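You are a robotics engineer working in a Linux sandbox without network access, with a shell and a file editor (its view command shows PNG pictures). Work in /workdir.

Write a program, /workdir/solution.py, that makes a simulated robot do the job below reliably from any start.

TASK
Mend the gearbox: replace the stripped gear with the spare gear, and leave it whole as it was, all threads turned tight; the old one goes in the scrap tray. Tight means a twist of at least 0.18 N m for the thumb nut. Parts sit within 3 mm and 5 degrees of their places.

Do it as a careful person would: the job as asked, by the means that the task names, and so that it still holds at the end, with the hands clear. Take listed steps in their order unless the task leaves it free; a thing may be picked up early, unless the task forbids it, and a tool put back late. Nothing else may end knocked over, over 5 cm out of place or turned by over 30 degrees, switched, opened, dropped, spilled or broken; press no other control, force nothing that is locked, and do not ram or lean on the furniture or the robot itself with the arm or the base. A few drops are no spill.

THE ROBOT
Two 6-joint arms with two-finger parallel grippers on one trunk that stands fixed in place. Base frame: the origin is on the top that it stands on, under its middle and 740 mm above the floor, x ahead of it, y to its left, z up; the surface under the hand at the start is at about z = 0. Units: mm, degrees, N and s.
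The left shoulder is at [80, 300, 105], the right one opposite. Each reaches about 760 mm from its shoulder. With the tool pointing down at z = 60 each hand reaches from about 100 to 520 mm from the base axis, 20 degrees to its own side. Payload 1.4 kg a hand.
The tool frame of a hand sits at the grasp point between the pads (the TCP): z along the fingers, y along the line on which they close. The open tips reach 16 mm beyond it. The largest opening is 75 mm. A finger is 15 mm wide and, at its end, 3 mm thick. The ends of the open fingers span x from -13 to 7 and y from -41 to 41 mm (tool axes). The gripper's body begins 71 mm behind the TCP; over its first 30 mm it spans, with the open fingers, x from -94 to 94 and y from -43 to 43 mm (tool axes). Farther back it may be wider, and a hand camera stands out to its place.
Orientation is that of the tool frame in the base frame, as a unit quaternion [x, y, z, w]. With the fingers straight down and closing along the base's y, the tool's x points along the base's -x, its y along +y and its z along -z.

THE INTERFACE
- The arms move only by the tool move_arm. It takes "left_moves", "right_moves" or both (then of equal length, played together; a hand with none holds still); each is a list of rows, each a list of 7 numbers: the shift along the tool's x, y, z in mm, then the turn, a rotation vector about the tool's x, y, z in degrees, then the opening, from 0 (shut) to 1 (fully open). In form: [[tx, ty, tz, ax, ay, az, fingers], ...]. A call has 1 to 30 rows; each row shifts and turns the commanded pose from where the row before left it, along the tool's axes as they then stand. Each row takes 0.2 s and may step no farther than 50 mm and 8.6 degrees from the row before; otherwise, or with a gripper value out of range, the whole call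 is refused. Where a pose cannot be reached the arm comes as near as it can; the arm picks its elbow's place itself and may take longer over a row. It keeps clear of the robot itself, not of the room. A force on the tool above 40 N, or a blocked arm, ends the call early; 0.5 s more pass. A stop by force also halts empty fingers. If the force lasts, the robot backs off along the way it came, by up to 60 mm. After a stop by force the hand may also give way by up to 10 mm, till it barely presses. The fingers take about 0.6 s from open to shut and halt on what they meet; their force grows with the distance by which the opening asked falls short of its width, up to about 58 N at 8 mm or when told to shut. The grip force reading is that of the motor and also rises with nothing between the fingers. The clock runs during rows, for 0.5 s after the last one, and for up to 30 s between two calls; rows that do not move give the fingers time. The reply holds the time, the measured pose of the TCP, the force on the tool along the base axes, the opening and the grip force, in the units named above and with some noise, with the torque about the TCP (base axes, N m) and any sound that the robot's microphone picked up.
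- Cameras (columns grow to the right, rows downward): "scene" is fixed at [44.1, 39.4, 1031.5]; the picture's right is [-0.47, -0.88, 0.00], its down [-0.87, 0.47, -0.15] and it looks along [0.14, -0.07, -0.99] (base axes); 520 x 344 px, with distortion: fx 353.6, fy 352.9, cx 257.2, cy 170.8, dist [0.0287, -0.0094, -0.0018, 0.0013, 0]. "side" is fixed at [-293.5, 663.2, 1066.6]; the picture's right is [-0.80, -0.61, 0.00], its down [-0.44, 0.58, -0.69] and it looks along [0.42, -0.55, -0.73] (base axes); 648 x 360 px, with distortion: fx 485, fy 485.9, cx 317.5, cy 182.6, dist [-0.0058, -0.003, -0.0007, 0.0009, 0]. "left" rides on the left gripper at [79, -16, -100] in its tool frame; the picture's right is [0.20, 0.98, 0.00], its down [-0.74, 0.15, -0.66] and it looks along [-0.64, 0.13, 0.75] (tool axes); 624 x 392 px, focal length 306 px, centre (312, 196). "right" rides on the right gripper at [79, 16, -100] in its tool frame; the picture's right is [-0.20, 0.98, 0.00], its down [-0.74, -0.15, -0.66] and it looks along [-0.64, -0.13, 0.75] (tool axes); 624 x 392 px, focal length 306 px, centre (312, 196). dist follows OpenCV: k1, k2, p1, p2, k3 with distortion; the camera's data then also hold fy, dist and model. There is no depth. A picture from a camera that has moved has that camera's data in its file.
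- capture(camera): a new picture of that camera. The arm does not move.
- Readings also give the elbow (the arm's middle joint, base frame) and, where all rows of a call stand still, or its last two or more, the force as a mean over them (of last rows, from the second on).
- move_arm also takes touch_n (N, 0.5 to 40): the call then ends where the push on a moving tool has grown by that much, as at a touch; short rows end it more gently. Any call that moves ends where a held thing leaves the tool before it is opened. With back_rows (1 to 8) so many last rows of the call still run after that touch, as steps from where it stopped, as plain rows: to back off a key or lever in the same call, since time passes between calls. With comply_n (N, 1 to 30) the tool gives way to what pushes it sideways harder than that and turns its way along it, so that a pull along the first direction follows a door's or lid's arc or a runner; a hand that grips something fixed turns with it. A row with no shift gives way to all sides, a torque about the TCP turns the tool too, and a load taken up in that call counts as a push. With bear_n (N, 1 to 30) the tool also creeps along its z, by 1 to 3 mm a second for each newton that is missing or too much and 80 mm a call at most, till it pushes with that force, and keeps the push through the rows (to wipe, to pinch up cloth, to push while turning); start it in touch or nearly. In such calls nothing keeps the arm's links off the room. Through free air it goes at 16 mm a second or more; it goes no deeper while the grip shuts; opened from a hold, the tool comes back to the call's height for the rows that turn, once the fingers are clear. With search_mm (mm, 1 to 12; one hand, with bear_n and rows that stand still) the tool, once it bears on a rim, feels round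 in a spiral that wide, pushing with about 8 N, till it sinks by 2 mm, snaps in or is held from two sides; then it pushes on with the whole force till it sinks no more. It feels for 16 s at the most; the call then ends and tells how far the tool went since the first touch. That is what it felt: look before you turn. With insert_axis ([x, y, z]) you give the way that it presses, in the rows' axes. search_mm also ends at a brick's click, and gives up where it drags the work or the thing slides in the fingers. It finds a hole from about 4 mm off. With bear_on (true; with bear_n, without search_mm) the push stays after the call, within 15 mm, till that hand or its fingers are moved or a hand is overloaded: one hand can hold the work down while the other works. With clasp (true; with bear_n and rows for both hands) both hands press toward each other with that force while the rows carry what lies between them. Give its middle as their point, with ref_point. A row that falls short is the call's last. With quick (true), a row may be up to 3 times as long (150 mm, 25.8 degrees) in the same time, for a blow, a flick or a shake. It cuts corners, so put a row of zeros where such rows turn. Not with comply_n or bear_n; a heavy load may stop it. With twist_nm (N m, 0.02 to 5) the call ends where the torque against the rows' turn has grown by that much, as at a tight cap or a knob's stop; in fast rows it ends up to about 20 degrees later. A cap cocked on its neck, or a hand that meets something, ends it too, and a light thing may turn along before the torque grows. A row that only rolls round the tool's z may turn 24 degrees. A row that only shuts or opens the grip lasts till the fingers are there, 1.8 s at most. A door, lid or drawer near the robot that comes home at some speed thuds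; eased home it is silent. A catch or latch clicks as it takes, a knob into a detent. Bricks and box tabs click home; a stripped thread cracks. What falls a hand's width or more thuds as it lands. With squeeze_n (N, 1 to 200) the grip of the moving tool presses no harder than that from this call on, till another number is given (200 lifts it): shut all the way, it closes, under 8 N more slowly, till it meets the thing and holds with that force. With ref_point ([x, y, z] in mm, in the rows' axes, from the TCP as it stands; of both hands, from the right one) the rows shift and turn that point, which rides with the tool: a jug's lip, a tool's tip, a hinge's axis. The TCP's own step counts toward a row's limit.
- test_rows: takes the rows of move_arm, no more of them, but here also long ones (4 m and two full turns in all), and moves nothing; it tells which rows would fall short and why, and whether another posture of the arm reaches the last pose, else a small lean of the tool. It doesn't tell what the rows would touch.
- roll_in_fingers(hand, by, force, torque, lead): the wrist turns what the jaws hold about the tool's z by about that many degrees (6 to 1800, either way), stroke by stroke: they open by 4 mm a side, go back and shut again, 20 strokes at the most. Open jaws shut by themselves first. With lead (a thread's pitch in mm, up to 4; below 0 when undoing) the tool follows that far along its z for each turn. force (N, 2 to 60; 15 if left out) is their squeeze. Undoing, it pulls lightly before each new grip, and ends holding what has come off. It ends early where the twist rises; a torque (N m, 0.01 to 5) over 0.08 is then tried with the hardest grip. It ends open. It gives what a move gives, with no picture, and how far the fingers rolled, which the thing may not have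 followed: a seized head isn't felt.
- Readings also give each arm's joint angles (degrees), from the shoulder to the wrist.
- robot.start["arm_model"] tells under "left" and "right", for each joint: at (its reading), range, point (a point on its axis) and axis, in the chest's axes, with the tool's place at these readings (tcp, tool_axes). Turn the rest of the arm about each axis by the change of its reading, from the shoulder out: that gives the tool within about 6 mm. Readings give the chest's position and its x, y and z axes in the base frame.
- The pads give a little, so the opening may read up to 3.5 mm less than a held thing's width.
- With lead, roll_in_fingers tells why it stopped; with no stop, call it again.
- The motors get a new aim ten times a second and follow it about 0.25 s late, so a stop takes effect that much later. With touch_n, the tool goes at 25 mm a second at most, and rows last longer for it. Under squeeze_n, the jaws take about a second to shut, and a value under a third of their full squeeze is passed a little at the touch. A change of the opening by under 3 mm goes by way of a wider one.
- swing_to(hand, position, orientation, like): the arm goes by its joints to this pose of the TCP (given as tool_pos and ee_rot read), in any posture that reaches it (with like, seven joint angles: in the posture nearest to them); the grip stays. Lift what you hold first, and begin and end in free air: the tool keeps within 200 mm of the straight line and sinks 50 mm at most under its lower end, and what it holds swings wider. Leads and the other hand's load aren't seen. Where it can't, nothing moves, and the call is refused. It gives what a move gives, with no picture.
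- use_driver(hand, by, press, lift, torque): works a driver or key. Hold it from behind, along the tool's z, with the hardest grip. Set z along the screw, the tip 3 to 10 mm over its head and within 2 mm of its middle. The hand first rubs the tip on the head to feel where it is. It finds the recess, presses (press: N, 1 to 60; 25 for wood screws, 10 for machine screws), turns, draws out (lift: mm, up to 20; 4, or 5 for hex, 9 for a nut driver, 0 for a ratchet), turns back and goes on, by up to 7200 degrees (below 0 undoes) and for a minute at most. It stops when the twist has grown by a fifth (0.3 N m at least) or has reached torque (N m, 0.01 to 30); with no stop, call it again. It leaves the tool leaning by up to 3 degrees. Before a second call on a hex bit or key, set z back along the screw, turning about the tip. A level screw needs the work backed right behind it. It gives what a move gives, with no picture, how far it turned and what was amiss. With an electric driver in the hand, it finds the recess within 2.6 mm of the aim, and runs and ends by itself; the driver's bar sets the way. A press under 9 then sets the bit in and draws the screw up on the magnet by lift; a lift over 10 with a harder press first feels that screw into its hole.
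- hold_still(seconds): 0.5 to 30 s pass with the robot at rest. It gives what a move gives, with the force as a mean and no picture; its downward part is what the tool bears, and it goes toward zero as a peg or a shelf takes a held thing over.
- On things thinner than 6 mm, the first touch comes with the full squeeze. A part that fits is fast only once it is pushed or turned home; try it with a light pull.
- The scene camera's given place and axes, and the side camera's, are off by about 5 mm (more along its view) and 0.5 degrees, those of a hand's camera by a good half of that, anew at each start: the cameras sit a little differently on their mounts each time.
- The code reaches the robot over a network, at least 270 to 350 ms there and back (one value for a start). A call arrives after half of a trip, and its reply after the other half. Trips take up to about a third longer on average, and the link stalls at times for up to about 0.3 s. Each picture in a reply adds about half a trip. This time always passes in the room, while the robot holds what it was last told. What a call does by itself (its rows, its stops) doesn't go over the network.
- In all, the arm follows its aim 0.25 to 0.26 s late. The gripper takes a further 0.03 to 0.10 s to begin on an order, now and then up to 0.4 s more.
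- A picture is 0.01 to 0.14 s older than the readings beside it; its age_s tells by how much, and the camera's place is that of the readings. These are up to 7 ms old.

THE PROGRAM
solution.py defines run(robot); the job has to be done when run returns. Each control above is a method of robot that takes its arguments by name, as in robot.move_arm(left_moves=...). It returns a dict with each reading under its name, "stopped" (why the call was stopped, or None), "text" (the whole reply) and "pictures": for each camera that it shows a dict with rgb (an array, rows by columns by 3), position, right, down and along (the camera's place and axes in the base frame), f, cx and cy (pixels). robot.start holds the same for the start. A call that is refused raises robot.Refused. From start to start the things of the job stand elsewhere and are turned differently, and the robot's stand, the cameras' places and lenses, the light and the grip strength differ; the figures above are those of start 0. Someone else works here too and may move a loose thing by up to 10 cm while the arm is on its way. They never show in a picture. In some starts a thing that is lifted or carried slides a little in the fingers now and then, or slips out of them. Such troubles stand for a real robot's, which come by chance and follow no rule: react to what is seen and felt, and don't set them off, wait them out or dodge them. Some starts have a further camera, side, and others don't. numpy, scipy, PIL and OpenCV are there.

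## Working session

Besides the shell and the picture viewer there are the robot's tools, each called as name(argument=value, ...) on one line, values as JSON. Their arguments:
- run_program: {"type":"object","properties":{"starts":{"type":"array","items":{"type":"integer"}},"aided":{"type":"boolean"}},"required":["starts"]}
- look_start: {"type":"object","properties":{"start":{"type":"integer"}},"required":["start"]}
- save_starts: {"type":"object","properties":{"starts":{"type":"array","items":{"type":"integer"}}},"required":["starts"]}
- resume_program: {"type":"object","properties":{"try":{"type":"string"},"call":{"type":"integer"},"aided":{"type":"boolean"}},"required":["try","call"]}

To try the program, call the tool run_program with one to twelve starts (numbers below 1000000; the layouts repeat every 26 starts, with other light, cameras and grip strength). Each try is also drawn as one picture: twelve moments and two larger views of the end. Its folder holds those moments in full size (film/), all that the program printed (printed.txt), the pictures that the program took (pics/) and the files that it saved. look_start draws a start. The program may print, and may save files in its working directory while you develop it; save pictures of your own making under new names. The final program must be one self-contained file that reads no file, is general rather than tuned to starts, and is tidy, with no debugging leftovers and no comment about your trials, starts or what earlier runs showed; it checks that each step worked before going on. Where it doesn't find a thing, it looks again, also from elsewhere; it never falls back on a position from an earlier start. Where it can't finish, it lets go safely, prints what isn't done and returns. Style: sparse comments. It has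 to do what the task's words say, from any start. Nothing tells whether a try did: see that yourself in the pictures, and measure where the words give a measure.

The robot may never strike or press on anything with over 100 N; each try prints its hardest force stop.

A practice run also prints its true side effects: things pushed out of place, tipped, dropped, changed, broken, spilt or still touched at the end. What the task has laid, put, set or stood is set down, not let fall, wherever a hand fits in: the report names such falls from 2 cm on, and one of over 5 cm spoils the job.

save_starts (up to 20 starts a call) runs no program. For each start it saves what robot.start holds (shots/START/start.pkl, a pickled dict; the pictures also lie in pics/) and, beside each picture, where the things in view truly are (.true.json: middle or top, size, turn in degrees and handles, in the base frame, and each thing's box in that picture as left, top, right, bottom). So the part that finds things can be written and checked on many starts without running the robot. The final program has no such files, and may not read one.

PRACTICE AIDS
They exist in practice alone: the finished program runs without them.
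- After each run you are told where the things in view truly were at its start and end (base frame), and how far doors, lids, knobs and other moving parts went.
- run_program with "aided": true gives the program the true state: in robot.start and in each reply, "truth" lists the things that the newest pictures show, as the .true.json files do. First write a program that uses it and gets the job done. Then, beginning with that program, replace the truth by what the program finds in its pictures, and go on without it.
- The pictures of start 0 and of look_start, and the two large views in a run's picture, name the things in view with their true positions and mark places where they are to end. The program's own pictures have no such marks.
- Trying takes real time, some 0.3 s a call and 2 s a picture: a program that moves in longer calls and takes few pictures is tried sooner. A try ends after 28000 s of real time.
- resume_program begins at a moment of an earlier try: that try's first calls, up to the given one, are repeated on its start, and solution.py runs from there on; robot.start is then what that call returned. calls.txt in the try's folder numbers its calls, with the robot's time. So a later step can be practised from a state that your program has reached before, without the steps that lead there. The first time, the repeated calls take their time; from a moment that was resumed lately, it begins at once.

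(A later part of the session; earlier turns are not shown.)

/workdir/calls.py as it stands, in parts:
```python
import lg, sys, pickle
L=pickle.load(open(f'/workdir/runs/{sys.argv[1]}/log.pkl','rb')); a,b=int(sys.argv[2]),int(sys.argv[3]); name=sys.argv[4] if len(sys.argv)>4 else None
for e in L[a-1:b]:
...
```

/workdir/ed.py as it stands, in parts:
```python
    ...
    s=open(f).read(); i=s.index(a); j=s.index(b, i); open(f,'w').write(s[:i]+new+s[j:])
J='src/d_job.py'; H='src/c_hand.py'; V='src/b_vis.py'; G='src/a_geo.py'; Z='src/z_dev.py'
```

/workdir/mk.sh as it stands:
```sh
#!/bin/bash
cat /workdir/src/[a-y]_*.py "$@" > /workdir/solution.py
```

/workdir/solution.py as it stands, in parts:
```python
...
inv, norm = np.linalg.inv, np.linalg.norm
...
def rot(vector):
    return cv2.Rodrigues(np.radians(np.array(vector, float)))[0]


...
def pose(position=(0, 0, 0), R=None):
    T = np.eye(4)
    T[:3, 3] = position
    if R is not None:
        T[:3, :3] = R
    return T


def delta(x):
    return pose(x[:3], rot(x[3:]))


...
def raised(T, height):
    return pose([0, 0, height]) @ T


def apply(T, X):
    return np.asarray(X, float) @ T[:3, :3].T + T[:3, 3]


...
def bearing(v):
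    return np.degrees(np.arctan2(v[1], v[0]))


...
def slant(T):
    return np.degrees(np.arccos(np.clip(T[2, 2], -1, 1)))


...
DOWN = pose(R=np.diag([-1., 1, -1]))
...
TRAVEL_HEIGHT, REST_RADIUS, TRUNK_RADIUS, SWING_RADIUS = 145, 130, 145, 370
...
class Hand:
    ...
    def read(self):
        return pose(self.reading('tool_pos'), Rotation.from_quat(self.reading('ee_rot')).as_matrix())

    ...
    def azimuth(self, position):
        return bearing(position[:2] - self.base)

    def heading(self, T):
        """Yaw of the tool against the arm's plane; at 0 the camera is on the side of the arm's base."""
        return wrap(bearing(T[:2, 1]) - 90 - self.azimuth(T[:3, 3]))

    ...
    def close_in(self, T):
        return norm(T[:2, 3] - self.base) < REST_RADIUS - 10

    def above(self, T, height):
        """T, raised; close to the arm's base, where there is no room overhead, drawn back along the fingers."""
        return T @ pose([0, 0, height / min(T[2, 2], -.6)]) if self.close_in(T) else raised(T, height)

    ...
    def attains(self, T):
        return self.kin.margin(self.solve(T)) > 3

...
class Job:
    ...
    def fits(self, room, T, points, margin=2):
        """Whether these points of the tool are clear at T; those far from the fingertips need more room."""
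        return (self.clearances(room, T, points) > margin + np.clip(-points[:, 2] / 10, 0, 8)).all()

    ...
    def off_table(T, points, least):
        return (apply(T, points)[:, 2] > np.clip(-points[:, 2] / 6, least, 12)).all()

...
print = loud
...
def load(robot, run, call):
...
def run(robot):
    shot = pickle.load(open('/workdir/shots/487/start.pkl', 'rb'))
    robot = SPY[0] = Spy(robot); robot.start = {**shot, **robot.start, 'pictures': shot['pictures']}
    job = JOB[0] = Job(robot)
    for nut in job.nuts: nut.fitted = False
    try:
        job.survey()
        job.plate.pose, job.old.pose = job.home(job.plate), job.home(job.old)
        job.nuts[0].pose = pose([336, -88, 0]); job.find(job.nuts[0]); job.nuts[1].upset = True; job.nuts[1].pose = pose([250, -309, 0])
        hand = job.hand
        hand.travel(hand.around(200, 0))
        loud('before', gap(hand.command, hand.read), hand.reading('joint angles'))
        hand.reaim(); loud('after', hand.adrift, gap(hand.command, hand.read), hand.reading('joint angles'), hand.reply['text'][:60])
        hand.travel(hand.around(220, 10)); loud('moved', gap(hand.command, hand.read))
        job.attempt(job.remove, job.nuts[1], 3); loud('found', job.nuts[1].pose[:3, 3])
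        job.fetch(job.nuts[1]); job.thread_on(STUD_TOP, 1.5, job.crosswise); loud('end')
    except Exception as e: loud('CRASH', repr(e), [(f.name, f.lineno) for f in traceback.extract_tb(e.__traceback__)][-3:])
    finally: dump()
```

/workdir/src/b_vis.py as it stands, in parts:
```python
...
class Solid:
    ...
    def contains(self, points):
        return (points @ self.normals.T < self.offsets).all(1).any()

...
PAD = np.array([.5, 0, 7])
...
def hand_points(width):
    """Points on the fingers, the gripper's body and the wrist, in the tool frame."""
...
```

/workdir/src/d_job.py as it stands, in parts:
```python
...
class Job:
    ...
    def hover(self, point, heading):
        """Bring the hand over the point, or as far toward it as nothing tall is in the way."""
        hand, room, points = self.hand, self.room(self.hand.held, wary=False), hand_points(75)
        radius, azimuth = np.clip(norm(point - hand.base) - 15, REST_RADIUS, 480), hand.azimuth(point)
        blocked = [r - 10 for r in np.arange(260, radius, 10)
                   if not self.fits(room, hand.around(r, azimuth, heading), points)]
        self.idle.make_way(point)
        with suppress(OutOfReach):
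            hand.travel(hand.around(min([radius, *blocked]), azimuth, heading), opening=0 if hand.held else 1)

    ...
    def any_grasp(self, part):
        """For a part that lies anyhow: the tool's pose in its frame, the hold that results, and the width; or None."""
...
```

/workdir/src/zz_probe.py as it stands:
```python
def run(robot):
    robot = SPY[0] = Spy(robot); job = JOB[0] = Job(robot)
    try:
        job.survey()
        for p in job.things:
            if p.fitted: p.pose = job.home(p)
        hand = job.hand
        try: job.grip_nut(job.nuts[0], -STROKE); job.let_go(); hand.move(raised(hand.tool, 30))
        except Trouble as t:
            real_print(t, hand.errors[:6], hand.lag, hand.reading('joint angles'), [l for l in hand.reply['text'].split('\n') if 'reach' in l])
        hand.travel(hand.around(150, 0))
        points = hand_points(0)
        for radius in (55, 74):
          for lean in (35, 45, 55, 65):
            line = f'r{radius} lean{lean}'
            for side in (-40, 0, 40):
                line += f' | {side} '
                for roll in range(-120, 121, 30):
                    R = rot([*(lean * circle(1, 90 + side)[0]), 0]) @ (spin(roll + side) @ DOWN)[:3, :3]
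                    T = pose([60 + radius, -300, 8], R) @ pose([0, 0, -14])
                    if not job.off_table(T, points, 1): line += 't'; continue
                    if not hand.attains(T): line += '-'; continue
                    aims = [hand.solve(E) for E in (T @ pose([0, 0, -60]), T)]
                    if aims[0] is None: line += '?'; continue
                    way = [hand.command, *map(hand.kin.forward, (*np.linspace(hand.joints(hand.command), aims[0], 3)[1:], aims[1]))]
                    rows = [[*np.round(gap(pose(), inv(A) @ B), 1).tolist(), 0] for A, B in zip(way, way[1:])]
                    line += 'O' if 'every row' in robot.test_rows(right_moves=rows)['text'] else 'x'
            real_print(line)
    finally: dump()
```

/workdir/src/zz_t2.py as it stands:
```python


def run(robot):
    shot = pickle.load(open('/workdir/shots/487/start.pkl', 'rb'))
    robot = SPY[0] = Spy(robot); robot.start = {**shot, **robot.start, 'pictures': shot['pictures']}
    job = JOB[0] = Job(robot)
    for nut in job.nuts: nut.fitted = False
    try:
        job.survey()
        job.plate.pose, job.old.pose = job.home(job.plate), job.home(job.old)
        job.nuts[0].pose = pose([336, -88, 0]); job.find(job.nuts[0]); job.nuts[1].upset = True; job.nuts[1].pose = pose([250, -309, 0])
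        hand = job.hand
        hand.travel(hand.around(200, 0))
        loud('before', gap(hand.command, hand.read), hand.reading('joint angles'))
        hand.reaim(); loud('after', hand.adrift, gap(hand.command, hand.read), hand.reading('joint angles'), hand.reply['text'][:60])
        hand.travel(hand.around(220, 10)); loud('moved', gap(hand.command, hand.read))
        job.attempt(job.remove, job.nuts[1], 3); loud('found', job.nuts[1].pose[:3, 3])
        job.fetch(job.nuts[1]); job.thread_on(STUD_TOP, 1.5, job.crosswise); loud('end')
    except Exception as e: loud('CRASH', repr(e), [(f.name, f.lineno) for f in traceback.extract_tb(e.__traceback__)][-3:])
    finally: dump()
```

resume_program(try="056_start487", call=162, aided=true)

```text
start 487: the program ran to its end; ended at 520 s after 114 calls; force stops 0; side effects: sd nut1 is still touched; picture: runs/062_start487/film.png
truly, at the start (base frame, mm): motor pinion middle [330.0, -193.0, 61.0], turned -90.0 degrees; output gear middle [330.0, -264.0, 66.0], turned -90.0 degrees; spare gear middle [414.0, -256.0, 14.0], turned -7.0 degrees; bearing plate middle [330.0, -237.0, 87.0], turned -90.0 degrees; thumb nut middle [330.0, -165.0, 92.0], turned -90.0 degrees; thumb nut middle [330.0, -309.0, 92.0], turned -90.0 degrees; stripped gear middle [330.0, -226.0, 66.0], turned -90.0 degrees; scrap top [177.0, -84.0, 4.0], turned -94.0 degrees; gearbox leaflet middle [562.0, -233.0, 133.0], turned -90.0 degrees; scrap tray middle [177.0, -84.0, 14.0], turned -94.0 degrees; tool block middle [440.0, 640.0, 35.0], turned -90.0 degrees; track roller middle [325.0, 685.0, 12.0], turned -90.0 degrees; track roller middle [260.0, 680.0, 12.0], turned -90.0 degrees; box of circlips middle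 [700.0, -588.0, 37.0], turned -92.0 degrees
truly, at the end (base frame, mm): motor pinion middle [330.0, -193.0, 61.0], turned -90.0 degrees; output gear middle [330.0, -264.0, 66.0], turned -90.0 degrees; spare gear middle [414.0, -256.0, 14.0], turned -7.0 degrees; bearing plate middle [330.0, -237.0, 87.0], turned -90.0 degrees; thumb nut middle [330.0, -309.0, 98.0], turned 176.0 degrees; thumb nut middle [134.0, -306.0, 7.0], turned -157.0 degrees; stripped gear middle [330.0, -226.0, 66.0], turned -90.0 degrees; scrap top [177.0, -84.0, 4.0], turned -94.0 degrees; gearbox leaflet middle [562.0, -233.0, 133.0], turned -90.0 degrees; scrap tray middle [177.0, -84.0, 14.0], turned -94.0 degrees; track roller middle [260.0, 680.0, 12.0], turned -90.0 degrees; track roller middle [325.0, 685.0, 12.0], turned -90.0 degrees; idler wheel middle [275.0, 760.0, 10.0], turned -90.0 degrees; tool block middle [440.0, 640.0, 35.0], turned -90.0 degrees
[19 398s] before [ 1.09 -2.59  0.67 -0.22 -0.23 -0.1 ] [-1.6, -7.3, 0.0, 106.3, 78.0, 92.7, -6.0]
[20 399s] after False [ 1.19 -0.59  0.47  0.01 -0.33  0.02] [-1.4, -7.3, 0.0, 106.4, 78.0, 92.4, -5.9] clock: 399.2
left_tool_pos: [104.2, 421.2, 144.
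[21 401s] moved [-1.1  -1.6   0.03  0.12  0.17 -0.11]
[56 406s] the thumb nut lies where the fingers do not get at it; trying again
[77 470s] found [331.09 -74.76   0.41]
[114 520s] end
```

```bash
cd /workdir && cut -c1-230 runs/062_start487/trace.txt | head -70
```

```text
[6 363s] check_camera [  79.48   14.68 -102.21] [-0.18 -0.07  5.27]
[8 366s] sight 0.94 318 [ 2.53 12.06 -1.82 -2.38  2.83  4.67]
[10 373s] sight 0.92 173 [ 2.63 -0.71  0.44 -0.44  0.22 -0.24]
[12 380s] sight 0.85 103 [-0.54  2.77  0.72  0.16 -0.    0.06]
[14 380s] == find spare gear
[16 386s] measure spare gear True 0.98 41 [-3.46  1.03  0.56  0.01 -0.01 -0.  ] [ 408.46 -244.03    0.56] tilt 0.0 ([414.0, -256.0, 14.0], -7.0, 0)
[16 386s] survey [ 324.66 -224.11] -90.3 [ 408.46 -244.03] [174.71 -72.48] [-0.4  -0.77  1.45  1.76 -2.5   4.07  7.98  6.63  1.58 -0.75 -0.36 -0.5  -0.    0.22  0.07]
[16 386s] == find thumb nut
[18 391s] measure thumb nut True 0.89 62 [-6.16 14.17 -1.09 -0.   -0.    0.  ] [329.84 -73.83  -1.09] tilt 0.0 ([336.0, -88.0, 7.0], -175.0, 0)
[19 398s] before [ 1.09 -2.59  0.67 -0.22 -0.23 -0.1 ] [-1.6, -7.3, 0.0, 106.3, 78.0, 92.7, -6.0]
[20 399s] after False [ 1.19 -0.59  0.47  0.01 -0.33  0.02] [-1.4, -7.3, 0.0, 106.4, 78.0, 92.4, -5.9] clock: 399.2
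left_tool_pos: [104.2, 421.2, 144.9]
left_ee_ro
[21 401s] moved [-1.1  -1.6   0.03  0.12  0.17 -0.11]
[21 401s] == remove thumb nut
[21 401s] == find thumb nut
[23 406s] measure thumb nut True 0.86 60 [ 2.21  0.66 -3.75  0.    0.01  0.  ] [ 128.79 -292.66   -3.75] tilt 0.0 ([134.0, -306.0, 7.0], -157.0, 180)
[23 406s] inverted thumb nut ([134.0, -306.0, 7.0], -157.0, 180)
[23 406s] == rescue thumb nut
[56 406s] the thumb nut lies where the fingers do not get at it; trying again
[56 406s] == recover thumb nut
[60 433s] sight 0.94 211 [ 0.67 -0.21 -0.03  0.15  0.18  0.06]
[60 433s] measure thumb nut False 0.01 1 [-0.02 -0.01 -0.45  0.02 -0.02 -0.  ] [ 324.27 -296.11   85.5 ] tilt 0.0 ([134.0, -306.0, 7.0], -157.0, 180)
[62 436s] sight 0.90 301 [ 0.48 -0.57 -0.37 -0.08 -0.09  0.02]
[62 436s] measure thumb nut False 0.03 2 [-0.01 -0.07 -1.3   0.07 -0.01  0.  ] [ 324.27 -296.11   85.5 ] tilt 0.0 ([134.0, -306.0, 7.0], -157.0, 180)
[66 444s] == remove thumb nut
[66 444s] == find thumb nut
[68 451s] measure thumb nut False 0.00 0 None [ 128.79 -292.65   15.35] tilt 180.0 ([134.0, -306.0, 7.0], -157.0, 180)
[74 464s] measure thumb nut False 0.00 0 None [ 128.79 -292.65   15.35] tilt 180.0 ([134.0, -306.0, 7.0], -157.0, 180)
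[76 470s] measure thumb nut True 0.89 47 [ 11.42 -10.84   0.41   0.01  -0.     0.  ] [331.09 -74.76   0.41] tilt 0.0 ([336.0, -88.0, 7.0], -175.0, 0)
[77 470s] approach [331.09 -74.76] (-30, 0)
[77 470s] found [331.09 -74.76   0.41]
[77 470s] == find thumb nut
[79 476s] measure thumb nut True 0.95 40 [-1.33 -0.97  0.01 -0.    0.    0.  ] [332.72 -75.02   0.42] tilt 0.0 ([336.0, -88.0, 7.0], -175.0, 0)
[80 476s] approach [332.72 -75.02] (-45, 0)
[82 480s] measure thumb nut True 0.90 43 [ 0.31  1.24 -0.22 -0.    0.01 -0.  ] [331.62 -75.67   0.19] tilt 0.0 ([336.0, -88.0, 7.0], -175.0, 0)
[85 485s] settle 0.64 [-0.03  0.1  -0.09  0.01 -0.07  0.01]
[86 485s] measure thumb nut True 0.92 44 [-0.39  1.73  1.09 -0.    0.01 -0.  ] [330.67 -77.17   1.29] tilt 0.0 ([336.0, -88.0, 7.0], -175.0, 0)
[90 490s] settle 0.83 [-0.02  0.03 -0.07  0.07 -0.02  0.02]
[91 490s] measure thumb nut True 0.79 38 [ 0.46 -0.09  0.55 -0.01  0.01 -0.  ] [330.41 -76.78   1.84] tilt 0.0 ([336.0, -88.0, 7.0], -175.0, 0)
[94 494s] settle 0.71 [ 0.01 -0.15  0.08 -0.08  0.07 -0.01]
[95 496s] close_on thumb nut 23.7 41.7 [ 2.29 -0.41 20.94]
[97 497s] measure thumb nut True 0.86 25 [-0.24  0.18 -0.01 -0.02  0.04  0.  ] [328.64 -77.8   21.67] tilt 0.5 ([335.0, -90.0, 27.0], -174.0, 0)
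[99 502s] sight 0.93 188 [-0.28  1.31  0.13  0.12 -0.05 -0.23]
[99 502s] measure thumb nut True 0.95 37 [ 0.27  0.11  0.39 -0.04  0.14 -0.  ] [ 326.54 -295.12  104.81] tilt 0.3 ([332.0, -308.0, 112.0], 176.0, 0)
[101 505s] settle 0.66 [-0.02 -0.19  0.08  0.08 -0.04 -0.07]
[102 505s] sight 0.95 186 [-0.17 -0.13 -0.04 -0.06  0.08  0.05]
[102 505s] measure thumb nut True 0.95 37 [ 0.08  0.04  0.14  0.    0.05 -0.  ] [ 323.84 -296.68  106.24] tilt 0.2 ([329.0, -309.0, 113.0], 176.0, 1)
[105 509s] settle 0.68 [-0.02 -0.13  0.13 -0.02 -0.05  0.03]
[106 509s] sight 0.93 180 [ 0.25 -0.96 -0.59 -0.04  0.07  0.13]
[106 509s] measure thumb nut True 0.95 37 [ 0.08  0.06  0.12  0.04  0.07 -0.  ] [ 323.08 -296.61  103.15] tilt 0.2 ([328.0, -309.0, 110.0], 176.0, 1)
[114 520s] thread_on 90.9 [3.7, 0.1, 2.7]
[114 520s] end
```

```bash
cd /workdir && cat > t60.py <<'EOF'
import pickle, numpy as np
exec(open('solution.py').read())
log = pickle.load(open('runs/062_start487/log.pkl','rb'))
class R:
    start = pickle.load(open('shots/487/start.pkl','rb')); Refused = Exception
job = load(R, '062_start487', 23)
hand = job.hand
for e in log[23:56]:
    T = hand.command; Ts=[]
    for row in e['kw']['right_moves']:
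        T = T @ delta(np.array(row[:6])); Ts.append(T)
    T = Ts[-1]
    print(e['call'], T[:3,3].round(), 'lean', round(slant(T@DOWN)), 'z', T[:3,2].round(2), 'head', round(hand.heading(T)), 'x', T[:3,0].round(2), e['r']['text'][:170].replace('\n',' '))
EOF
python t60.py
```

```text
24 [ 139. -310.    6.] lean 28 z [-0.43 -0.17 -0.89] head 27 x [-0.83 -0.3   0.46] right hand would fall short: row 5, 6, 7, 8, 9 (row 5: the arm would meet the robot's body; short by 3.0 mm and 0.0 degrees; no clear posture reaches the last pose from h
25 [ 138. -313.    5.] lean 27 z [-0.46 -0.05 -0.89] head 15 x [-0.88 -0.08  0.46] right hand would fall short: row 5, 6, 7, 8, 9 (row 5: the arm would meet the robot's body; short by 7.0 mm and 0.0 degrees; no clear posture reaches the last pose from h
26 [ 141. -306.    7.] lean 28 z [-0.38 -0.28 -0.88] head 39 x [-0.73 -0.5   0.47] right hand would fall short: row 5, 6, 7, 8, 9 (row 5: the arm would meet the robot's body; short by 5.0 mm and 0.0 degrees; no clear posture reaches the last pose from h
27 [ 135. -316.    5.] lean 27 z [-0.45  0.08 -0.89] head 2 x [-0.88  0.15  0.46] right hand would fall short: row 5, 6, 7, 8, 9 (row 5: the arm would meet the robot's body; short by 3.0 mm and 0.0 degrees; no clear posture reaches the last pose from h
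28 [ 132. -318.    5.] lean 27 z [-0.41  0.19 -0.89] head -10 x [-0.81  0.37  0.46] right hand would fall short: row 6, 7, 8, 9 (row 6: the arm would meet the robot's body; short by 41.0 mm and 0.0 degrees; no clear posture reaches the last pose from her
29 [ 141. -302.    7.] lean 28 z [-0.29 -0.37 -0.88] head 51 x [-0.57 -0.67  0.47] right hand would fall short: row 5, 6, 7, 8, 9 (row 5: the arm would meet the robot's body; short by 7.0 mm and 0.0 degrees; no clear posture reaches the last pose from h
30 [ 139. -310.    9.] lean 18 z [-0.28 -0.12 -0.95] head 27 x [-0.9  -0.32  0.3 ] right hand would fall short: row 5, 6, 7, 8, 9 (row 5: the arm would meet the robot's body; short by 33.0 mm and 0.0 degrees; no clear posture reaches the last pose from 
31 [ 137. -313.    9.] lean 17 z [-0.3  -0.05 -0.95] head 15 x [-0.95 -0.08  0.3 ] right hand would fall short: row 5, 6, 7, 8, 9 (row 5: the arm would meet the robot's body; short by 39.0 mm and 0.0 degrees; no clear posture reaches the last pose from 
32 [ 140. -306.   10.] lean 18 z [-0.24 -0.2  -0.95] head 40 x [-0.78 -0.54  0.31] right hand would fall short: row 5, 6, 7, 8, 9 (row 5: the arm would meet the robot's body; short by 30.0 mm and 0.0 degrees; no clear posture reaches the last pose from 
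33 [ 135. -316.    8.] lean 17 z [-0.3   0.03 -0.95] head 2 x [-0.94  0.17  0.3 ] right hand would fall short: row 5, 6, 7, 8, 9 (row 5: the arm would meet the robot's body; short by 32.0 mm and 0.0 degrees; no clear posture reaches the last pose from 
34 [ 132. -318.    8.] lean 17 z [-0.27  0.12 -0.96] head -11 x [-0.87  0.4   0.3 ] right hand would fall short: row 5, 6, 7, 8, 9 (row 5: the arm would meet the robot's body; short by 16.0 mm and 0.0 degrees; no clear posture reaches the last pose from 
35 [ 140. -303.   10.] lean 18 z [-0.18 -0.26 -0.95] head 52 x [-0.62 -0.72  0.31] right hand would fall short: row 5, 6, 7, 8, 9 (row 5: the arm would meet the robot's body; short by 26.0 mm and 0.0 degrees; no clear posture reaches the last pose from 
36 [ 140. -297.    8.] lean 29 z [-0.19 -0.44 -0.88] head 63 x [-0.38 -0.79  0.48] right hand would fall short: row 5, 6, 7, 8, 9 (row 5: the arm would meet the robot's body; short by 11.0 mm and 0.0 degrees; no clear posture reaches the last pose from 
37 [ 129. -320.    5.] lean 27 z [-0.34  0.29 -0.89] head -24 x [-0.69  0.57  0.45] right hand would fall short: row 6, 7, 8, 9 (row 6: the arm would meet the robot's body; short by 27.0 mm and 0.0 degrees; no clear posture reaches the last pose from her
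38 [ 125. -321.    5.] lean 27 z [-0.26  0.37 -0.89] head -37 x [-0.52  0.73  0.45] right hand would fall short: row 5, 6, 7, 8, 9 (row 5: the arm would meet the robot's body; short by 32.0 mm and 1.0 degrees; no clear posture reaches the last pose from 
39 [ 121. -321.    5.] lean 27 z [-0.14  0.43 -0.89] head -51 x [-0.31  0.84  0.45] right hand would fall short: row 5, 6, 7, 8, 9 (row 5: the arm would meet the robot's body; short by 41.0 mm and 1.0 degrees; no clear posture reaches the last pose from 
40 [ 138. -311.   12.] lean 8 z [-0.12 -0.08 -0.99] head 28 x [-0.93 -0.33  0.14] right hand would fall short: row 5, 6, 7, 8, 9 (row 5: the arm would meet the robot's body; short by 57.0 mm and 0.0 degrees; no clear posture reaches the last pose from 
41 [ 136. -313.   12.] lean 8 z [-0.13 -0.05 -0.99] head 14 x [-0.99 -0.08  0.13] right hand would fall short: row 5, 6, 7, 8, 9 (row 5: the arm would meet the robot's body; short by 63.0 mm and 0.0 degrees; no clear posture reaches the last pose from 
42 [ 139. -308.   13.] lean 9 z [-0.1  -0.12 -0.99] head 40 x [-0.82 -0.56  0.15] right hand would fall short: row 5, 6, 7, 8, 9 (row 5: the arm would meet the robot's body; short by 51.0 mm and 0.0 degrees; no clear posture reaches the last pose from 
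43 [ 134. -315.   11.] lean 8 z [-0.13 -0.01 -0.99] head 2 x [-0.98  0.18  0.13] right hand would fall short: row 5, 6, 7, 8, 9 (row 5: the arm would meet the robot's body; short by 52.0 mm and 0.0 degrees; no clear posture reaches the last pose from 
44 [ 129. -319.    8.] lean 17 z [-0.23  0.18 -0.96] head -24 x [-0.73  0.61  0.29] right hand would fall short: row 6, 7, 8, 9 (row 6: the arm would meet the robot's body; short by 37.0 mm and 0.0 degrees; no clear posture reaches the last pose from her
45 [ 140. -299.   11.] lean 19 z [-0.11 -0.3  -0.95] head 64 x [-0.41 -0.85  0.32] right hand would fall short: row 5, 6, 7, 8, 9 (row 5: the arm would meet the robot's body; short by 53.0 mm and 0.0 degrees; no clear posture reaches the last pose from 
46 [ 139. -295.   12.] lean 19 z [-0.02 -0.32 -0.95] head 77 x [-0.17 -0.93  0.32] right hand would fall short: row 4, 5, 6, 7, 8, 9 (row 4: the arm would meet the robot's body; short by 4.0 mm and 12.0 degrees; no clear posture reaches the last pose fr
47 [ 132. -317.   11.] lean 7 z [-0.12  0.03 -0.99] head -12 x [-0.9   0.42  0.12] right hand would fall short: row 5, 6, 7, 8, 9 (row 5: the arm would meet the robot's body; short by 23.0 mm and 0.0 degrees; no clear posture reaches the last pose from 
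48 [ 139. -305.   13.] lean 9 z [-0.06 -0.14 -0.99] head 53 x [-0.64 -0.75  0.15] right hand would fall short: row 4, 5, 6, 7, 8, 9 (row 4: the arm would meet the robot's body; short by 2.0 mm and 6.0 degrees; no clear posture reaches the last pose fro
49 [ 121. -344.   19.] lean 4 z [-0.01 -0.06 -1.  ] head -50 x [-0.07  1.   -0.06] right hand would fall short: row 3, 4, 5, 6, 7, 8, 9 (row 3: the arm would meet the robot's body; short by 6.0 mm and 1.0 degrees; no clear posture reaches the last pose 
50 [ 122. -290.   14.] lean 18 z [-0.3  -0.05 -0.95] head -64 x [-0.55  0.83  0.13] right hand would fall short: row 4, 5, 6, 7, 8, 9 (row 4: the arm would meet the robot's body; short by 11.0 mm and 3.0 degrees; no clear posture reaches the last pose fr
51 [ 128. -268.   16.] lean 17 z [-0.19 -0.23 -0.96] head 99 x [ 0.58 -0.81  0.09] right hand would fall short: row 5, 6, 7, 8, 9 (row 5: the arm would meet the robot's body; short by 64.0 mm and 13.0 degrees; no clear posture reaches the last pose from
52 [ 117. -297.   13.] lean 17 z [-0.23  0.18 -0.96] head -58 x [-0.54  0.8   0.28] right hand would fall short: row 4, 5, 6, 7, 8, 9 (row 4: the arm would meet the robot's body; short by 19.0 mm and 5.0 degrees; no clear posture reaches the last pose fr
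53 [ 137. -276.   16.] lean 17 z [-0.29 -0.01 -0.96] head 93 x [ 0.33 -0.94 -0.08] right hand would fall short: row 5, 6, 7, 8, 9 (row 5: the arm would meet the robot's body; short by 58.0 mm and 11.0 degrees; no clear posture reaches the last pose from
54 [ 128. -287.   15.] lean 18 z [-0.31 -0.05 -0.95] head -81 x [-0.33  0.94  0.05] right hand would fall short: row 4, 5, 6, 7, 8, 9 (row 4: the arm would meet the robot's body; short by 7.0 mm and 1.0 degrees; no clear posture reaches the last pose fro
55 [ 123. -293.   14.] lean 17 z [-0.23  0.18 -0.96] head -75 x [-0.31  0.92  0.25] right hand would fall short: row 4, 5, 6, 7, 8, 9 (row 4: the arm would meet the robot's body; short by 21.0 mm and 4.0 degrees; no clear posture reaches the last pose fr
56 [ 130. -278.   17.] lean 20 z [-0.19 -0.28 -0.94] head -90 x [-0.35  0.91 -0.2 ] right hand would fall short: row 4, 5, 6, 7, 8, 9 (row 4: the arm would meet the robot's body; short by 5.0 mm and 0.0 degrees; no clear posture reaches the last pose fro
```

```bash
cd /workdir && cat src/a_geo.py | sed -n 1,162p; cat runs/060_start491/printed.txt
```

```text
"""Replace the stripped gear of the gearbox. Units are mm, degrees and N; poses are 4x4 matrices."""
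import re
from collections import namedtuple
from contextlib import suppress
from functools import lru_cache
from itertools import combinations, cycle, islice, product

import cv2
import numpy as np
from scipy.ndimage import maximum_filter1d
from scipy.spatial.transform import Rotation

inv, norm = np.linalg.inv, np.linalg.norm


class Trouble(Exception):
    """A step cannot be finished."""


class OutOfReach(Trouble):
    pass


# ---------------------------------------------------------------- geometry

def rot(vector):
    return cv2.Rodrigues(np.radians(np.array(vector, float)))[0]


def rotvec(R):
    return Rotation.from_matrix(R).as_rotvec(degrees=True)


def pose(position=(0, 0, 0), R=None):
    T = np.eye(4)
    T[:3, 3] = position
    if R is not None:
        T[:3, :3] = R
    return T


def delta(x):
    return pose(x[:3], rot(x[3:]))


def spin(angle):
    return pose(R=rot([0, 0, angle]))


def raised(T, height):
    return pose([0, 0, height]) @ T


def apply(T, X):
    return np.asarray(X, float) @ T[:3, :3].T + T[:3, 3]


def gap(A, B):
    """Shift and turn, in base axes, that take pose A to pose B."""
    return np.r_[B[:3, 3] - A[:3, 3], rotvec(B[:3, :3] @ A[:3, :3].T)]


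def nudged(T, x):
    return pose(T[:3, 3] + x[:3], rot(x[3:]) @ T[:3, :3])


def swivel(A, B):
    """Poses from A on that lead to B in small turns."""
    way = gap(A, B)
    return [nudged(A, share * way) for share in np.linspace(0, 1, int(norm(way[3:]) / 12), endpoint=False)]


def bearing(v):
    return np.degrees(np.arctan2(v[1], v[0]))


def wrap(angle, period=360):
    return (angle + period / 2) % period - period / 2


def slant(T):
    return np.degrees(np.arccos(np.clip(T[2, 2], -1, 1)))


def circle(count, start=0):
    angle = np.radians(start + np.arange(count) * 360 / count)
    return np.c_[np.cos(angle), np.sin(angle)]


DOWN = pose(R=np.diag([-1., 1, -1]))


def refine(residual, x, sigma, weight=1, scale=None, rounds=4):
    """Gauss-Newton with a zero-mean prior; with a scale, large residuals count less."""
    for _ in range(rounds):
        r = residual(x)
        J = np.stack([(residual(x + .01 * e) - r) / .01 for e in np.eye(len(x))], 1)
        w = weight * np.ones(len(r))
        if scale:
            w /= (1 + (r / scale) ** 2) ** 2 * 4 * scale ** 2
        H = J.T @ (J * w[:, None]) + np.diag(1 / sigma ** 2)
        x = x - np.linalg.solve(H, J.T @ (w * r) + x / sigma ** 2)
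    return x, H


def climb(score, T, moves):
    """Improve the pose by these moves and their opposites. Returns the best score and its pose."""
    best, moves = score(T), [*moves, *map(inv, moves)]
    for _ in range(4):
        before = best
        for move in moves:
            value = score(T @ move)
            if value > best:
                best, T = value, T @ move
        if best == before:
            break
    return best, T


def cheapest(options):
    """What follows the cost in each option, the lowest cost first."""
    return [option[1:] for option in sorted(options, key=lambda option: option[0])]


JOINTS = [0, 1, 3, 4, 5, 6]  # the third reading is of a joint that is locked


class Kinematics:
    def __init__(self, start, side):
        model, chest = start['arm_model'][side], np.array(start['chest position'])
        self.zero, self.limits = np.array(model['at'])[JOINTS], np.array(model['range'])[JOINTS]
        self.points = np.array(model['point'])[JOINTS] + chest
        self.axes = np.array(model['axis'])[JOINTS]
        self.axes /= norm(self.axes, axis=1)[:, None]
        self.tool = pose(model['tcp'] + chest, Rotation.from_matrix(np.array(model['tool_axes']).T).as_matrix())

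    def chain(self, q):
        T, axes, points = np.eye(4), [], []
        for axis, point, angle in zip(self.axes, self.points, q - self.zero):
            axes.append(T[:3, :3] @ axis)
            points.append(apply(T, point))
            R = rot(axis * angle)
            T = T @ pose(point - R @ point, R)
        return T @ self.tool, np.array(axes), np.array(points)

    def forward(self, q):
        return self.chain(q)[0]

    def inverse(self, goal, q):
        """Joint angles near q for the pose, or None."""
        for _ in range(30):
            T, axes, points = self.chain(q)
            error = gap(T, goal)
            if np.abs(error).max() < 1e-3:
                return q
            J = np.vstack([np.radians(np.cross(axes, T[:3, 3] - points).T), axes.T])
            step = np.linalg.solve(J.T @ J + 1e-4 * np.eye(6), J.T @ error)
            q = q + step * min(1, 20 / np.abs(step).max())
        return None

    def margin(self, q):
        return -99 if q is None else np.minimum(q - self.limits[:, 0], self.limits[:, 1] - q).min()
clock: 108.9
right_tool_pos: [306.5, -4.8, 108.7]
right_ee_rot: [0.483, 0.875, 0.042, -0.005]
right_width: 40.7
right_joint angles: [42.8, 18.3, 0.0, 87.6, 69.7, 87.9, 100.6]
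right joints allow a turn about the tool's z of: [10.0, -230.0]
```

```bash
cd /workdir && grep -n "def nut_model" -A12 src/b_vis.py; grep -n "def hand_points" -B2 -A16 src/b_vis.py; grep -n "def grasps" -A18 src/b_vis.py; grep -n "^PAD\|PAD =" src/*.py; cat > t61.py <<'EOF'
import pickle, numpy as np
exec(open('solution.py').read())
class R:
    start = pickle.load(open('shots/487/start.pkl','rb')); Refused = Exception
job = load(R, '062_start487', 23); self = job
hand = job.hand; part = job.nuts[1]
print(apply(part.pose, part.points)[:,2].min())
for floor in (0, -3.75):
    room, options = self.room(part, wary=False), []
    grasps = [grasp for solid in part.solids for grasp in solid.grasps()]
    from collections import Counter; why = Counter()
    for (jaws, width), roll, skew, lift in product(grasps, range(0, 360, 10), (0, -20, 20), (0, 3, 6)):
        square, wide = raised(part.pose @ jaws @ pose(R=rot([0, roll, 0])), lift), hand_points(width + 15)
        T = square @ pose(R=rot([skew, 0, 0])) @ pose(-PAD)
        l = round(slant(T@DOWN), -1)
        if slant(T @ DOWN) > 55 or T[0,2] > -.35: continue
        if not self.off_table(raised(T, -floor), wide, 1): why[l,'table'] += 1; continue
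        tool, hold = inv(part.pose) @ T, pose(PAD) @ inv(square) @ part.pose
        fingers = np.vstack([apply(tool, wide), apply(inv(hold), hand_points(width + 5))])
        fingers = fingers[norm(fingers - jaws[:3, 3], axis=1) < 50]
        pads = [apply(tool, [PAD + [0, k * (width / 2 - 1.5), z] for z in range(-10, 5, 2)]) for k in (1, -1)]
        why[l, ('fits', bool(self.fits(room, T, wide)), 'pads', all(map(part.contains, pads)), 'free', not part.contains(fingers), 'att', all(hand.attains(hand.above(T, h)) for h in (0, 60)))] += 1
    for k in sorted(why, key=str): print(floor, k, why[k])
EOF
python t61.py
```

```text
78:def nut_model(x=0, z=0):
79-    return [Solid(BRASS, z + 5.5, z + 13.6, x, 12.55, hole=3.4), Solid(OTHER, z, z + 5.5, x, 7, hole=3.4, edges=False)]
80-
81-
82-def plate_model(x=0, z=0):
83-    """The origin is under the bush of the gear that is to be replaced."""
84-    bushes = [Solid(BRASS, z + 3.8, z + 13, x + u, 8.75, hole=3.2) for u in (0, OUTPUT_SHAFT - GEAR_SHAFT)]
85-    return [Solid(BLUE, z, z + 3.8, x - GEAR_SHAFT, 83.8, 13.85, 7)] + bushes
86-
87-
88-def gear_model(x=0, z=0):
89-    steps = ((9, 17, 23, 0), (0, 9, 11, 3.2), (17, 28, 8.5, 3.2))
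90-    return [Solid(OTHER, z + z0, z + z1, x, radius, hole=hole, edges=False) for z0, z1, radius, hole in steps]
125-
126-@lru_cache
127:def hand_points(width):
128-    """Points on the fingers, the gripper's body and the wrist, in the tool frame."""
129-    hulls = [(hull + [0, width / 2, 0]) * [1, k, 1] for hull in FINGER_HULLS for k in (1, -1)]
130-    fingers = np.vstack([np.linspace(a, b, 5) for hull in hulls for a, b in combinations(hull, 2)])
131-    body = np.mgrid[-94:94:16j, -43:43:8j, -71:-101:2j].reshape(3, -1).T
132-    wrist = np.mgrid[-40:40:5j, -40:40:5j, -130:-220:4j].reshape(3, -1).T
133-    return np.vstack([np.unique(np.round(fingers), axis=0), body, wrist])
134-
135-
136-# ---------------------------------------------------------------- pictures
137-
138-def sample(image, pixels):
139-    count = pixels.size // 2
140-    grid = np.resize(pixels.astype(np.float32), (count // 512 + 1, 512, 2))
141-    values = cv2.remap(image, grid, None, cv2.INTER_LINEAR, borderMode=cv2.BORDER_REPLICATE)
142-    return values.reshape(grid.size // 2, -1)[:count].reshape(pixels.shape[:-1] + image.shape[2:])
143-
48:    def grasps(self):
49-        """Frames midway between opposite faces, y across them, and the widths there."""
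50-        middle, (a, b) = pose([*self.centre, (self.z0 + self.z1) / 2]), self.halves
51-        if self.round:
52-            frames = [middle, pose([*self.centre, self.z1 - .5])][:1 + (self.stuff == BRASS)]
53-            return [(T @ spin(angle), 2 * a) for T in frames for angle in range(0, 360, 15)]
54-        across = [middle @ spin(angle) @ pose([x * a, 0, 0]) for x in (-.84, -.5, .5, .84) for angle in (0, 180)]
55-        flat = [T @ pose([0, b / 2, 0], rot([angle, 0, 0])) for T in across for angle in (-90, 90)]
56-        return [(T, 2 * b) for T in across] + [(T, self.z1 - self.z0) for T in flat]
57-
58-    def contains(self, points):
59-        return (points @ self.normals.T < self.offsets).all(1).any()
60-
61-    def hit(self, eye, rays):
62-        rate = rays @ self.normals.T
63-        t = (self.offsets - self.normals @ eye) / np.where(np.abs(rate) < 1e-9, 1e-9, rate)
64-        enter, leave = np.where(rate < 0, t, -np.inf).max(1), np.where(rate >= 0, t, np.inf).min(1)
65-        enter = np.where((enter < leave) & (enter > 0), enter, np.inf)
66-        stuff = np.full(len(rays), self.stuff)
src/b_vis.py:123:PAD = np.array([.5, 0, 7])
1.7531078415710173
0 (np.float64(20.0), 'table') 78
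0 (np.float64(20.0), ('fits', True, 'pads', False, 'free', False, 'att', False)) 6
0 (np.float64(20.0), ('fits', True, 'pads', False, 'free', False, 'att', True)) 6
0 (np.float64(20.0), ('fits', True, 'pads', True, 'free', False, 'att', False)) 6
0 (np.float64(20.0), ('fits', True, 'pads', True, 'free', False, 'att', True)) 12
0 (np.float64(30.0), 'table') 186
0 (np.float64(30.0), ('fits', True, 'pads', False, 'free', False, 'att', False)) 10
0 (np.float64(30.0), ('fits', True, 'pads', False, 'free', False, 'att', True)) 10
0 (np.float64(30.0), ('fits', True, 'pads', True, 'free', False, 'att', False)) 31
0 (np.float64(30.0), ('fits', True, 'pads', True, 'free', False, 'att', True)) 34
0 (np.float64(30.0), ('fits', True, 'pads', True, 'free', True, 'att', False)) 7
0 (np.float64(30.0), ('fits', True, 'pads', True, 'free', True, 'att', True)) 28
0 (np.float64(40.0), 'table') 561
0 (np.float64(40.0), ('fits', True, 'pads', False, 'free', False, 'att', False)) 21
0 (np.float64(40.0), ('fits', True, 'pads', False, 'free', False, 'att', True)) 14
0 (np.float64(40.0), ('fits', True, 'pads', False, 'free', True, 'att', False)) 1
0 (np.float64(40.0), ('fits', True, 'pads', False, 'free', True, 'att', True)) 6
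0 (np.float64(40.0), ('fits', True, 'pads', True, 'free', False, 'att', False)) 28
0 (np.float64(40.0), ('fits', True, 'pads', True, 'free', False, 'att', True)) 35
0 (np.float64(50.0), 'table') 450
-3.75 (np.float64(20.0), 'table') 66
-3.75 (np.float64(20.0), ('fits', True, 'pads', False, 'free', False, 'att', False)) 6
-3.75 (np.float64(20.0), ('fits', True, 'pads', False, 'free', False, 'att', True)) 6
-3.75 (np.float64(20.0), ('fits', True, 'pads', False, 'free', True, 'att', True)) 6
-3.75 (np.float64(20.0), ('fits', True, 'pads', True, 'free', False, 'att', False)) 12
-3.75 (np.float64(20.0), ('fits', True, 'pads', True, 'free', False, 'att', True)) 12
-3.75 (np.float64(30.0), 'table') 138
-3.75 (np.float64(30.0), ('fits', True, 'pads', False, 'free', False, 'att', False)) 10
-3.75 (np.float64(30.0), ('fits', True, 'pads', False, 'free', False, 'att', True)) 10
-3.75 (np.float64(30.0), ('fits', True, 'pads', False, 'free', True, 'att', True)) 10
-3.75 (np.float64(30.0), ('fits', True, 'pads', True, 'free', False, 'att', False)) 41
-3.75 (np.float64(30.0), ('fits', True, 'pads', True, 'free', False, 'att', True)) 34
-3.75 (np.float64(30.0), ('fits', True, 'pads', True, 'free', True, 'att', False)) 21
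-3.75 (np.float64(30.0), ('fits', True, 'pads', True, 'free', True, 'att', True)) 42
-3.75 (np.float64(40.0), 'table') 505
-3.75 (np.float64(40.0), ('fits', True, 'pads', False, 'free', False, 'att', False)) 21
-3.75 (np.float64(40.0), ('fits', True, 'pads', False, 'free', False, 'att', True)) 14
-3.75 (np.float64(40.0), ('fits', True, 'pads', False, 'free', True, 'att', False)) 1
-3.75 (np.float64(40.0), ('fits', True, 'pads', False, 'free', True, 'att', True)) 20
-3.75 (np.float64(40.0), ('fits', True, 'pads', True, 'free', False, 'att', False)) 42
-3.75 (np.float64(40.0), ('fits', True, 'pads', True, 'free', False, 'att', True)) 42
-3.75 (np.float64(40.0), ('fits', True, 'pads', True, 'free', True, 'att', False)) 14
-3.75 (np.float64(40.0), ('fits', True, 'pads', True, 'free', True, 'att', True)) 7
-3.75 (np.float64(50.0), 'table') 450
```

```bash
cd /workdir && cat > t62.py <<'EOF'
import pickle, numpy as np, sys
exec(open('solution.py').read())
log = pickle.load(open(f'runs/{sys.argv[1]}/log.pkl','rb'))
ims=[]
for c in map(int, sys.argv[2:]):
    e = log[c-1]; p = list(e['r']['pictures'].values())[0]
    im = cv2.imdecode(p['rgb'], 1)[..., ::-1].copy(); im = cv2.resize(im, (624,392)); cv2.putText(im, str(c), (5,20), 0, .7, (0,255,255), 2); ims.append(im)
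    print(c, e['name'], e['kw'], e['tool'][:3,3], bearing(e['tool'][:2,1]), e['where'][-5:])
while len(ims)%2: ims.append(ims[0]*0)
cv2.imwrite('v/t62.png', np.vstack([np.hstack(ims[i:i+2]) for i in range(0,len(ims),2)]))
EOF
python t62.py 062_start487 23 68 74 76
```

```text
23 capture {'camera': 'right'} [ 236.21 -307.46  145.31] 12.615821376751807 ['remove', 'set_right', 'find', 'search', 'look']
68 capture {'camera': 'right'} [ 190.9  -286.06  145.5 ] 110.44950219082429 ['remove', 'set_right', 'find', 'search', 'look']
74 capture {'camera': 'right'} [ 189.8  -277.63  145.62] 114.22947871014168 ['remove', 'set_right', 'find', 'search', 'look']
76 capture {'camera': 'right'} [ 318.64 -100.87  144.61] -147.79611877597466 ['remove', 'set_right', 'find', 'search', 'look']
```

View /workdir/v/t62.png

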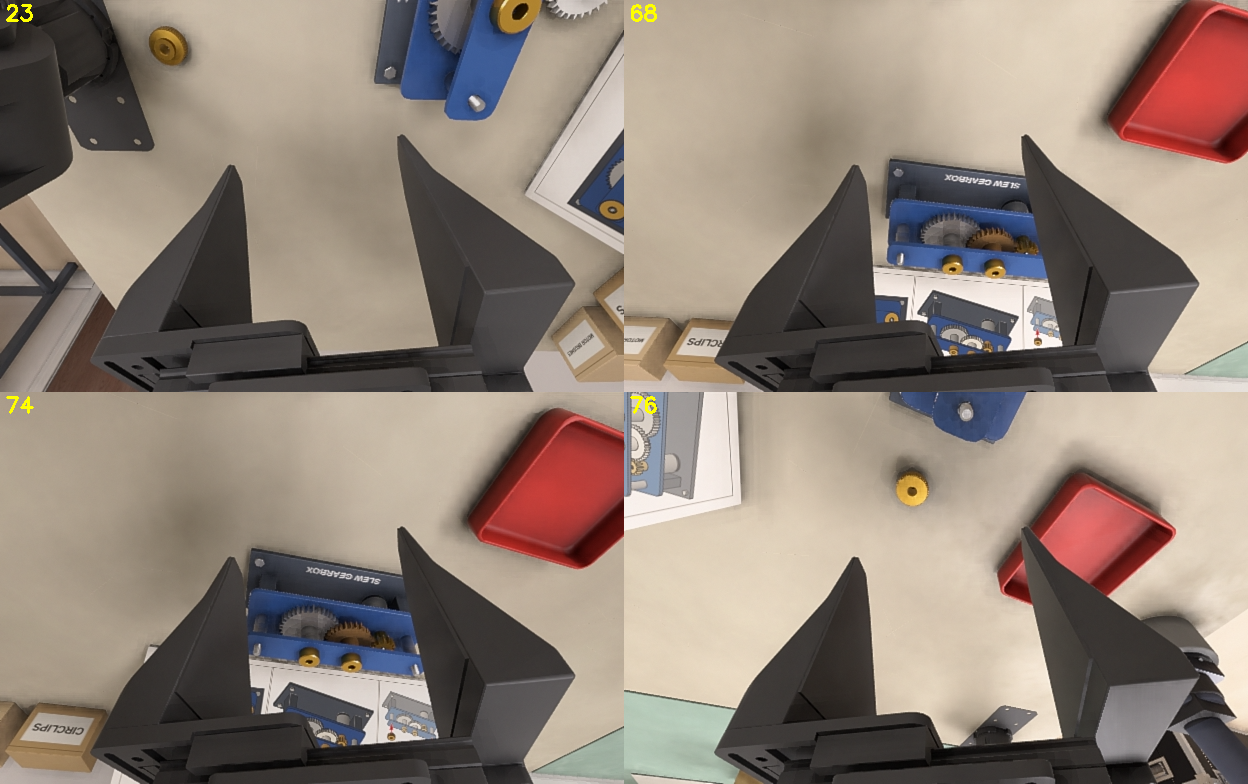

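```bash
cd /workdir && cat ed.py | head -20; python - <<'EOF'
exec(open('ed.py').read())
import re
p='src/d_job.py'; s=open(p).read()
s=s.replace("""        radius, azimuth = np.clip(norm(point - hand.base) - 15, REST_RADIUS, 480), hand.azimuth(point)
""","""        radius, azimuth = np.clip(norm(point - hand.base) - 15, REST_RADIUS, 480), hand.azimuth(point)
        if norm(point - hand.base) < REST_RADIUS - 20:  # a camera that faces outward looks past it
            heading = np.copysign(max(abs(heading), 75), heading)
""")
s=s.replace("""        grasps = [grasp for solid in part.solids for grasp in solid.grasps()]
        for (jaws, width), roll, skew, lift in product(grasps, range(0, 360, 10), (0, -20, 20), (0, 3, 6)):
""","""        grasps = [grasp for solid in part.solids for grasp in solid.grasps()]
        rolls = range(0, 360, 5 if hand.close_in(part.pose) else 10)
        for (jaws, width), roll, skew, lift in product(grasps, rolls, (0, -20, 20), (0, 3, 6)):
""")
open(p,'w').write(s)
EOF
./mk.sh src/z_dev.py src/zz_t2.py; cat > t61.py <<'EOF'
import pickle, numpy as np
exec(open('solution.py').read())
class R:
    start = pickle.load(open('shots/487/start.pkl','rb')); Refused = Exception
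job = load(R, '062_start487', 23); self = job
hand = job.hand; part = job.nuts[1]
def reaches(T):
    real_print(T[:3,3].round(1), round(slant(T@DOWN)), T[:3,2].round(2), round(hand.heading(T)), apply(T, hand_points(40))[:,2].min().round(1)); return False
hand.reaches = reaches
t=time.time(); job.any_grasp(part); real_print(time.time()-t)
EOF
python t61.py
```

```text
def sub(f, a, b):
    s=open(f).read(); assert s.count(a)==1, (f, a, s.count(a)); open(f,'w').write(s.replace(a,b))
def between(f, a, b, new):
    s=open(f).read(); i=s.index(a); j=s.index(b, i); open(f,'w').write(s[:i]+new+s[j:])
J='src/d_job.py'; H='src/c_hand.py'; V='src/b_vis.py'; G='src/a_geo.py'; Z='src/z_dev.py'
[ 133.2 -292.7   14.3] 35 [-0.57 -0.   -0.82] -6 1.8
[ 133.1 -291.5   14.3] 35 [-0.55 -0.15 -0.82] 8 1.8
[ 133.1 -293.8   14.3] 35 [-0.55  0.15 -0.82] -20 1.8
[ 132.6 -290.4   14.3] 35 [-0.5  -0.29 -0.82] 23 1.8
[ 132.6 -291.6   14.6] 30 [-0.48 -0.13 -0.87] 8 2.1
[ 132.7 -292.7   14.6] 30 [-0.5  -0.   -0.87] -6 2.1
[ 132.2 -290.7   14.6] 30 [-0.43 -0.25 -0.87] 23 2.1
[ 132.6 -293.7   14.6] 30 [-0.48  0.13 -0.87] -20 2.1
[ 131.9 -289.5   14.3] 35 [-0.41 -0.41 -0.82] 37 1.8
[ 132.6 -294.9   14.3] 35 [-0.5   0.29 -0.82] -34 1.8
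[ 132.1 -291.8   14.9] 25 [-0.41 -0.11 -0.91] 8 2.3
[ 132.2 -292.7   14.9] 25 [-0.42 -0.   -0.91] -6 2.3
[ 131.7 -290.9   14.9] 25 [-0.37 -0.21 -0.91] 23 2.3
[ 132.1 -293.5   14.9] 25 [-0.41  0.11 -0.91] -20 2.3
[ 132.2 -294.6   14.6] 30 [-0.43  0.25 -0.87] -34 2.1
[ 131.7 -294.4   14.9] 25 [-0.37  0.21 -0.91] -34 2.3
[ 131.6 -289.9   14.6] 30 [-0.35 -0.35 -0.87] 37 2.1
[ 131.6 -291.9   15.2] 20 [-0.33 -0.09 -0.94] 9 2.3
[ 131.7 -292.7   15.2] 20 [-0.34 -0.   -0.94] -6 2.3
[ 131.3 -291.2   15.2] 20 [-0.3  -0.17 -0.94] 23 2.3
[ 131.6 -293.4   15.2] 20 [-0.33  0.09 -0.94] -20 2.3
[ 131.2 -290.2   14.9] 25 [-0.3  -0.3  -0.91] 37 2.3
[ 131.3 -294.1   15.2] 20 [-0.3   0.17 -0.94] -35 2.3
[ 131.  -288.8   14.3] 35 [-0.29 -0.5  -0.82] 51 1.8
[ 131.9 -295.8   14.3] 35 [-0.41  0.41 -0.82] -48 1.8
2.6026313304901123
```

resume_program(try="056_start487", call=162, aided=true)

```text
start 487: the program ran to its end; ended at 524 s after 145 calls; force stops 0; side effects: none; picture: runs/063_start487/film.png
truly, at the start (base frame, mm): motor pinion middle [330.0, -193.0, 61.0], turned -90.0 degrees; output gear middle [330.0, -264.0, 66.0], turned -90.0 degrees; spare gear middle [414.0, -256.0, 14.0], turned -7.0 degrees; bearing plate middle [330.0, -237.0, 87.0], turned -90.0 degrees; thumb nut middle [330.0, -165.0, 92.0], turned -90.0 degrees; thumb nut middle [330.0, -309.0, 92.0], turned -90.0 degrees; stripped gear middle [330.0, -226.0, 66.0], turned -90.0 degrees; scrap top [177.0, -84.0, 4.0], turned -94.0 degrees; gearbox leaflet middle [562.0, -233.0, 133.0], turned -90.0 degrees; scrap tray middle [177.0, -84.0, 14.0], turned -94.0 degrees; tool block middle [440.0, 640.0, 35.0], turned -90.0 degrees; track roller middle [325.0, 685.0, 12.0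], turned -90.0 degrees; track roller middle [260.0, 680.0, 12.0], turned -90.0 degrees; box of circlips middle [700.0, -588.0, 37.0], turned -92.0 degrees
truly, at the end (base frame, mm): motor pinion middle [330.0, -193.0, 61.0], turned -90.0 degrees; output gear middle [330.0, -264.0, 66.0], turned -90.0 degrees; spare gear middle [414.0, -256.0, 14.0], turned -7.0 degrees; bearing plate middle [330.0, -237.0, 87.0], turned -90.0 degrees; thumb nut middle [336.0, -88.0, 7.0], turned -175.0 degrees; thumb nut middle [134.0, -306.0, 7.0], turned -157.0 degrees; stripped gear middle [330.0, -226.0, 66.0], turned -90.0 degrees; scrap top [177.0, -84.0, 4.0], turned -94.0 degrees; scrap tray middle [177.0, -84.0, 14.0], turned -94.0 degrees; track roller middle [260.0, 680.0, 12.0], turned -90.0 degrees; track roller middle [325.0, 685.0, 12.0], turned -90.0 degrees; gearbox leaflet middle [562.0, -233.0, 133.0], turned -90.0 degrees; cross screwdriver middle [440.0, 599.0, 101.0], turned -90.0 degrees; idler wheel middle [275.0, 760.0, 10.0], turned -90.0 degrees; tool block middle [440.0, 640.0, 35.0], turned -90.0 degrees; way bar (green end pushed in: it drives in; red: o middle [434.0, 682.0, 108.0], slid to 5.0 (shut -5.0, open 5.0)
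truly, parts that move: way bar (green end pushed in: it drives in; red: o slides from -5 (shut) to 5 (open) mm: 5 at the start, 5 to 5 on the way, 5 at the end
[19 398s] before [ 1.94 -2.67  0.95 -0.3  -0.29 -0.11] [-1.6, -6.9, 0.0, 106.0, 78.2, 92.8, -5.8]
[20 400s] after False [ 0.94 -0.47  0.05 -0.08  0.06 -0.  ] [-1.2, -6.9, 0.0, 106.2, 78.3, 92.6, -5.6] clock: 399.5
left_tool_pos: [104.2, 421.2, 144.
[21 401s] moved [-0.84 -0.98 -0.12  0.14  0.21 -0.01]
[58 406s] the thumb nut lies where the fingers do not get at it; trying again
[101 454s] the thumb nut lies where the fingers do not get at it; trying again
[145 502s] the thumb nut lies where the fingers do not get at it; giving up
[145 502s] CRASH Trouble('the thumb nut could not be handled') [('run', 2029), ('attempt', 1867)]
```

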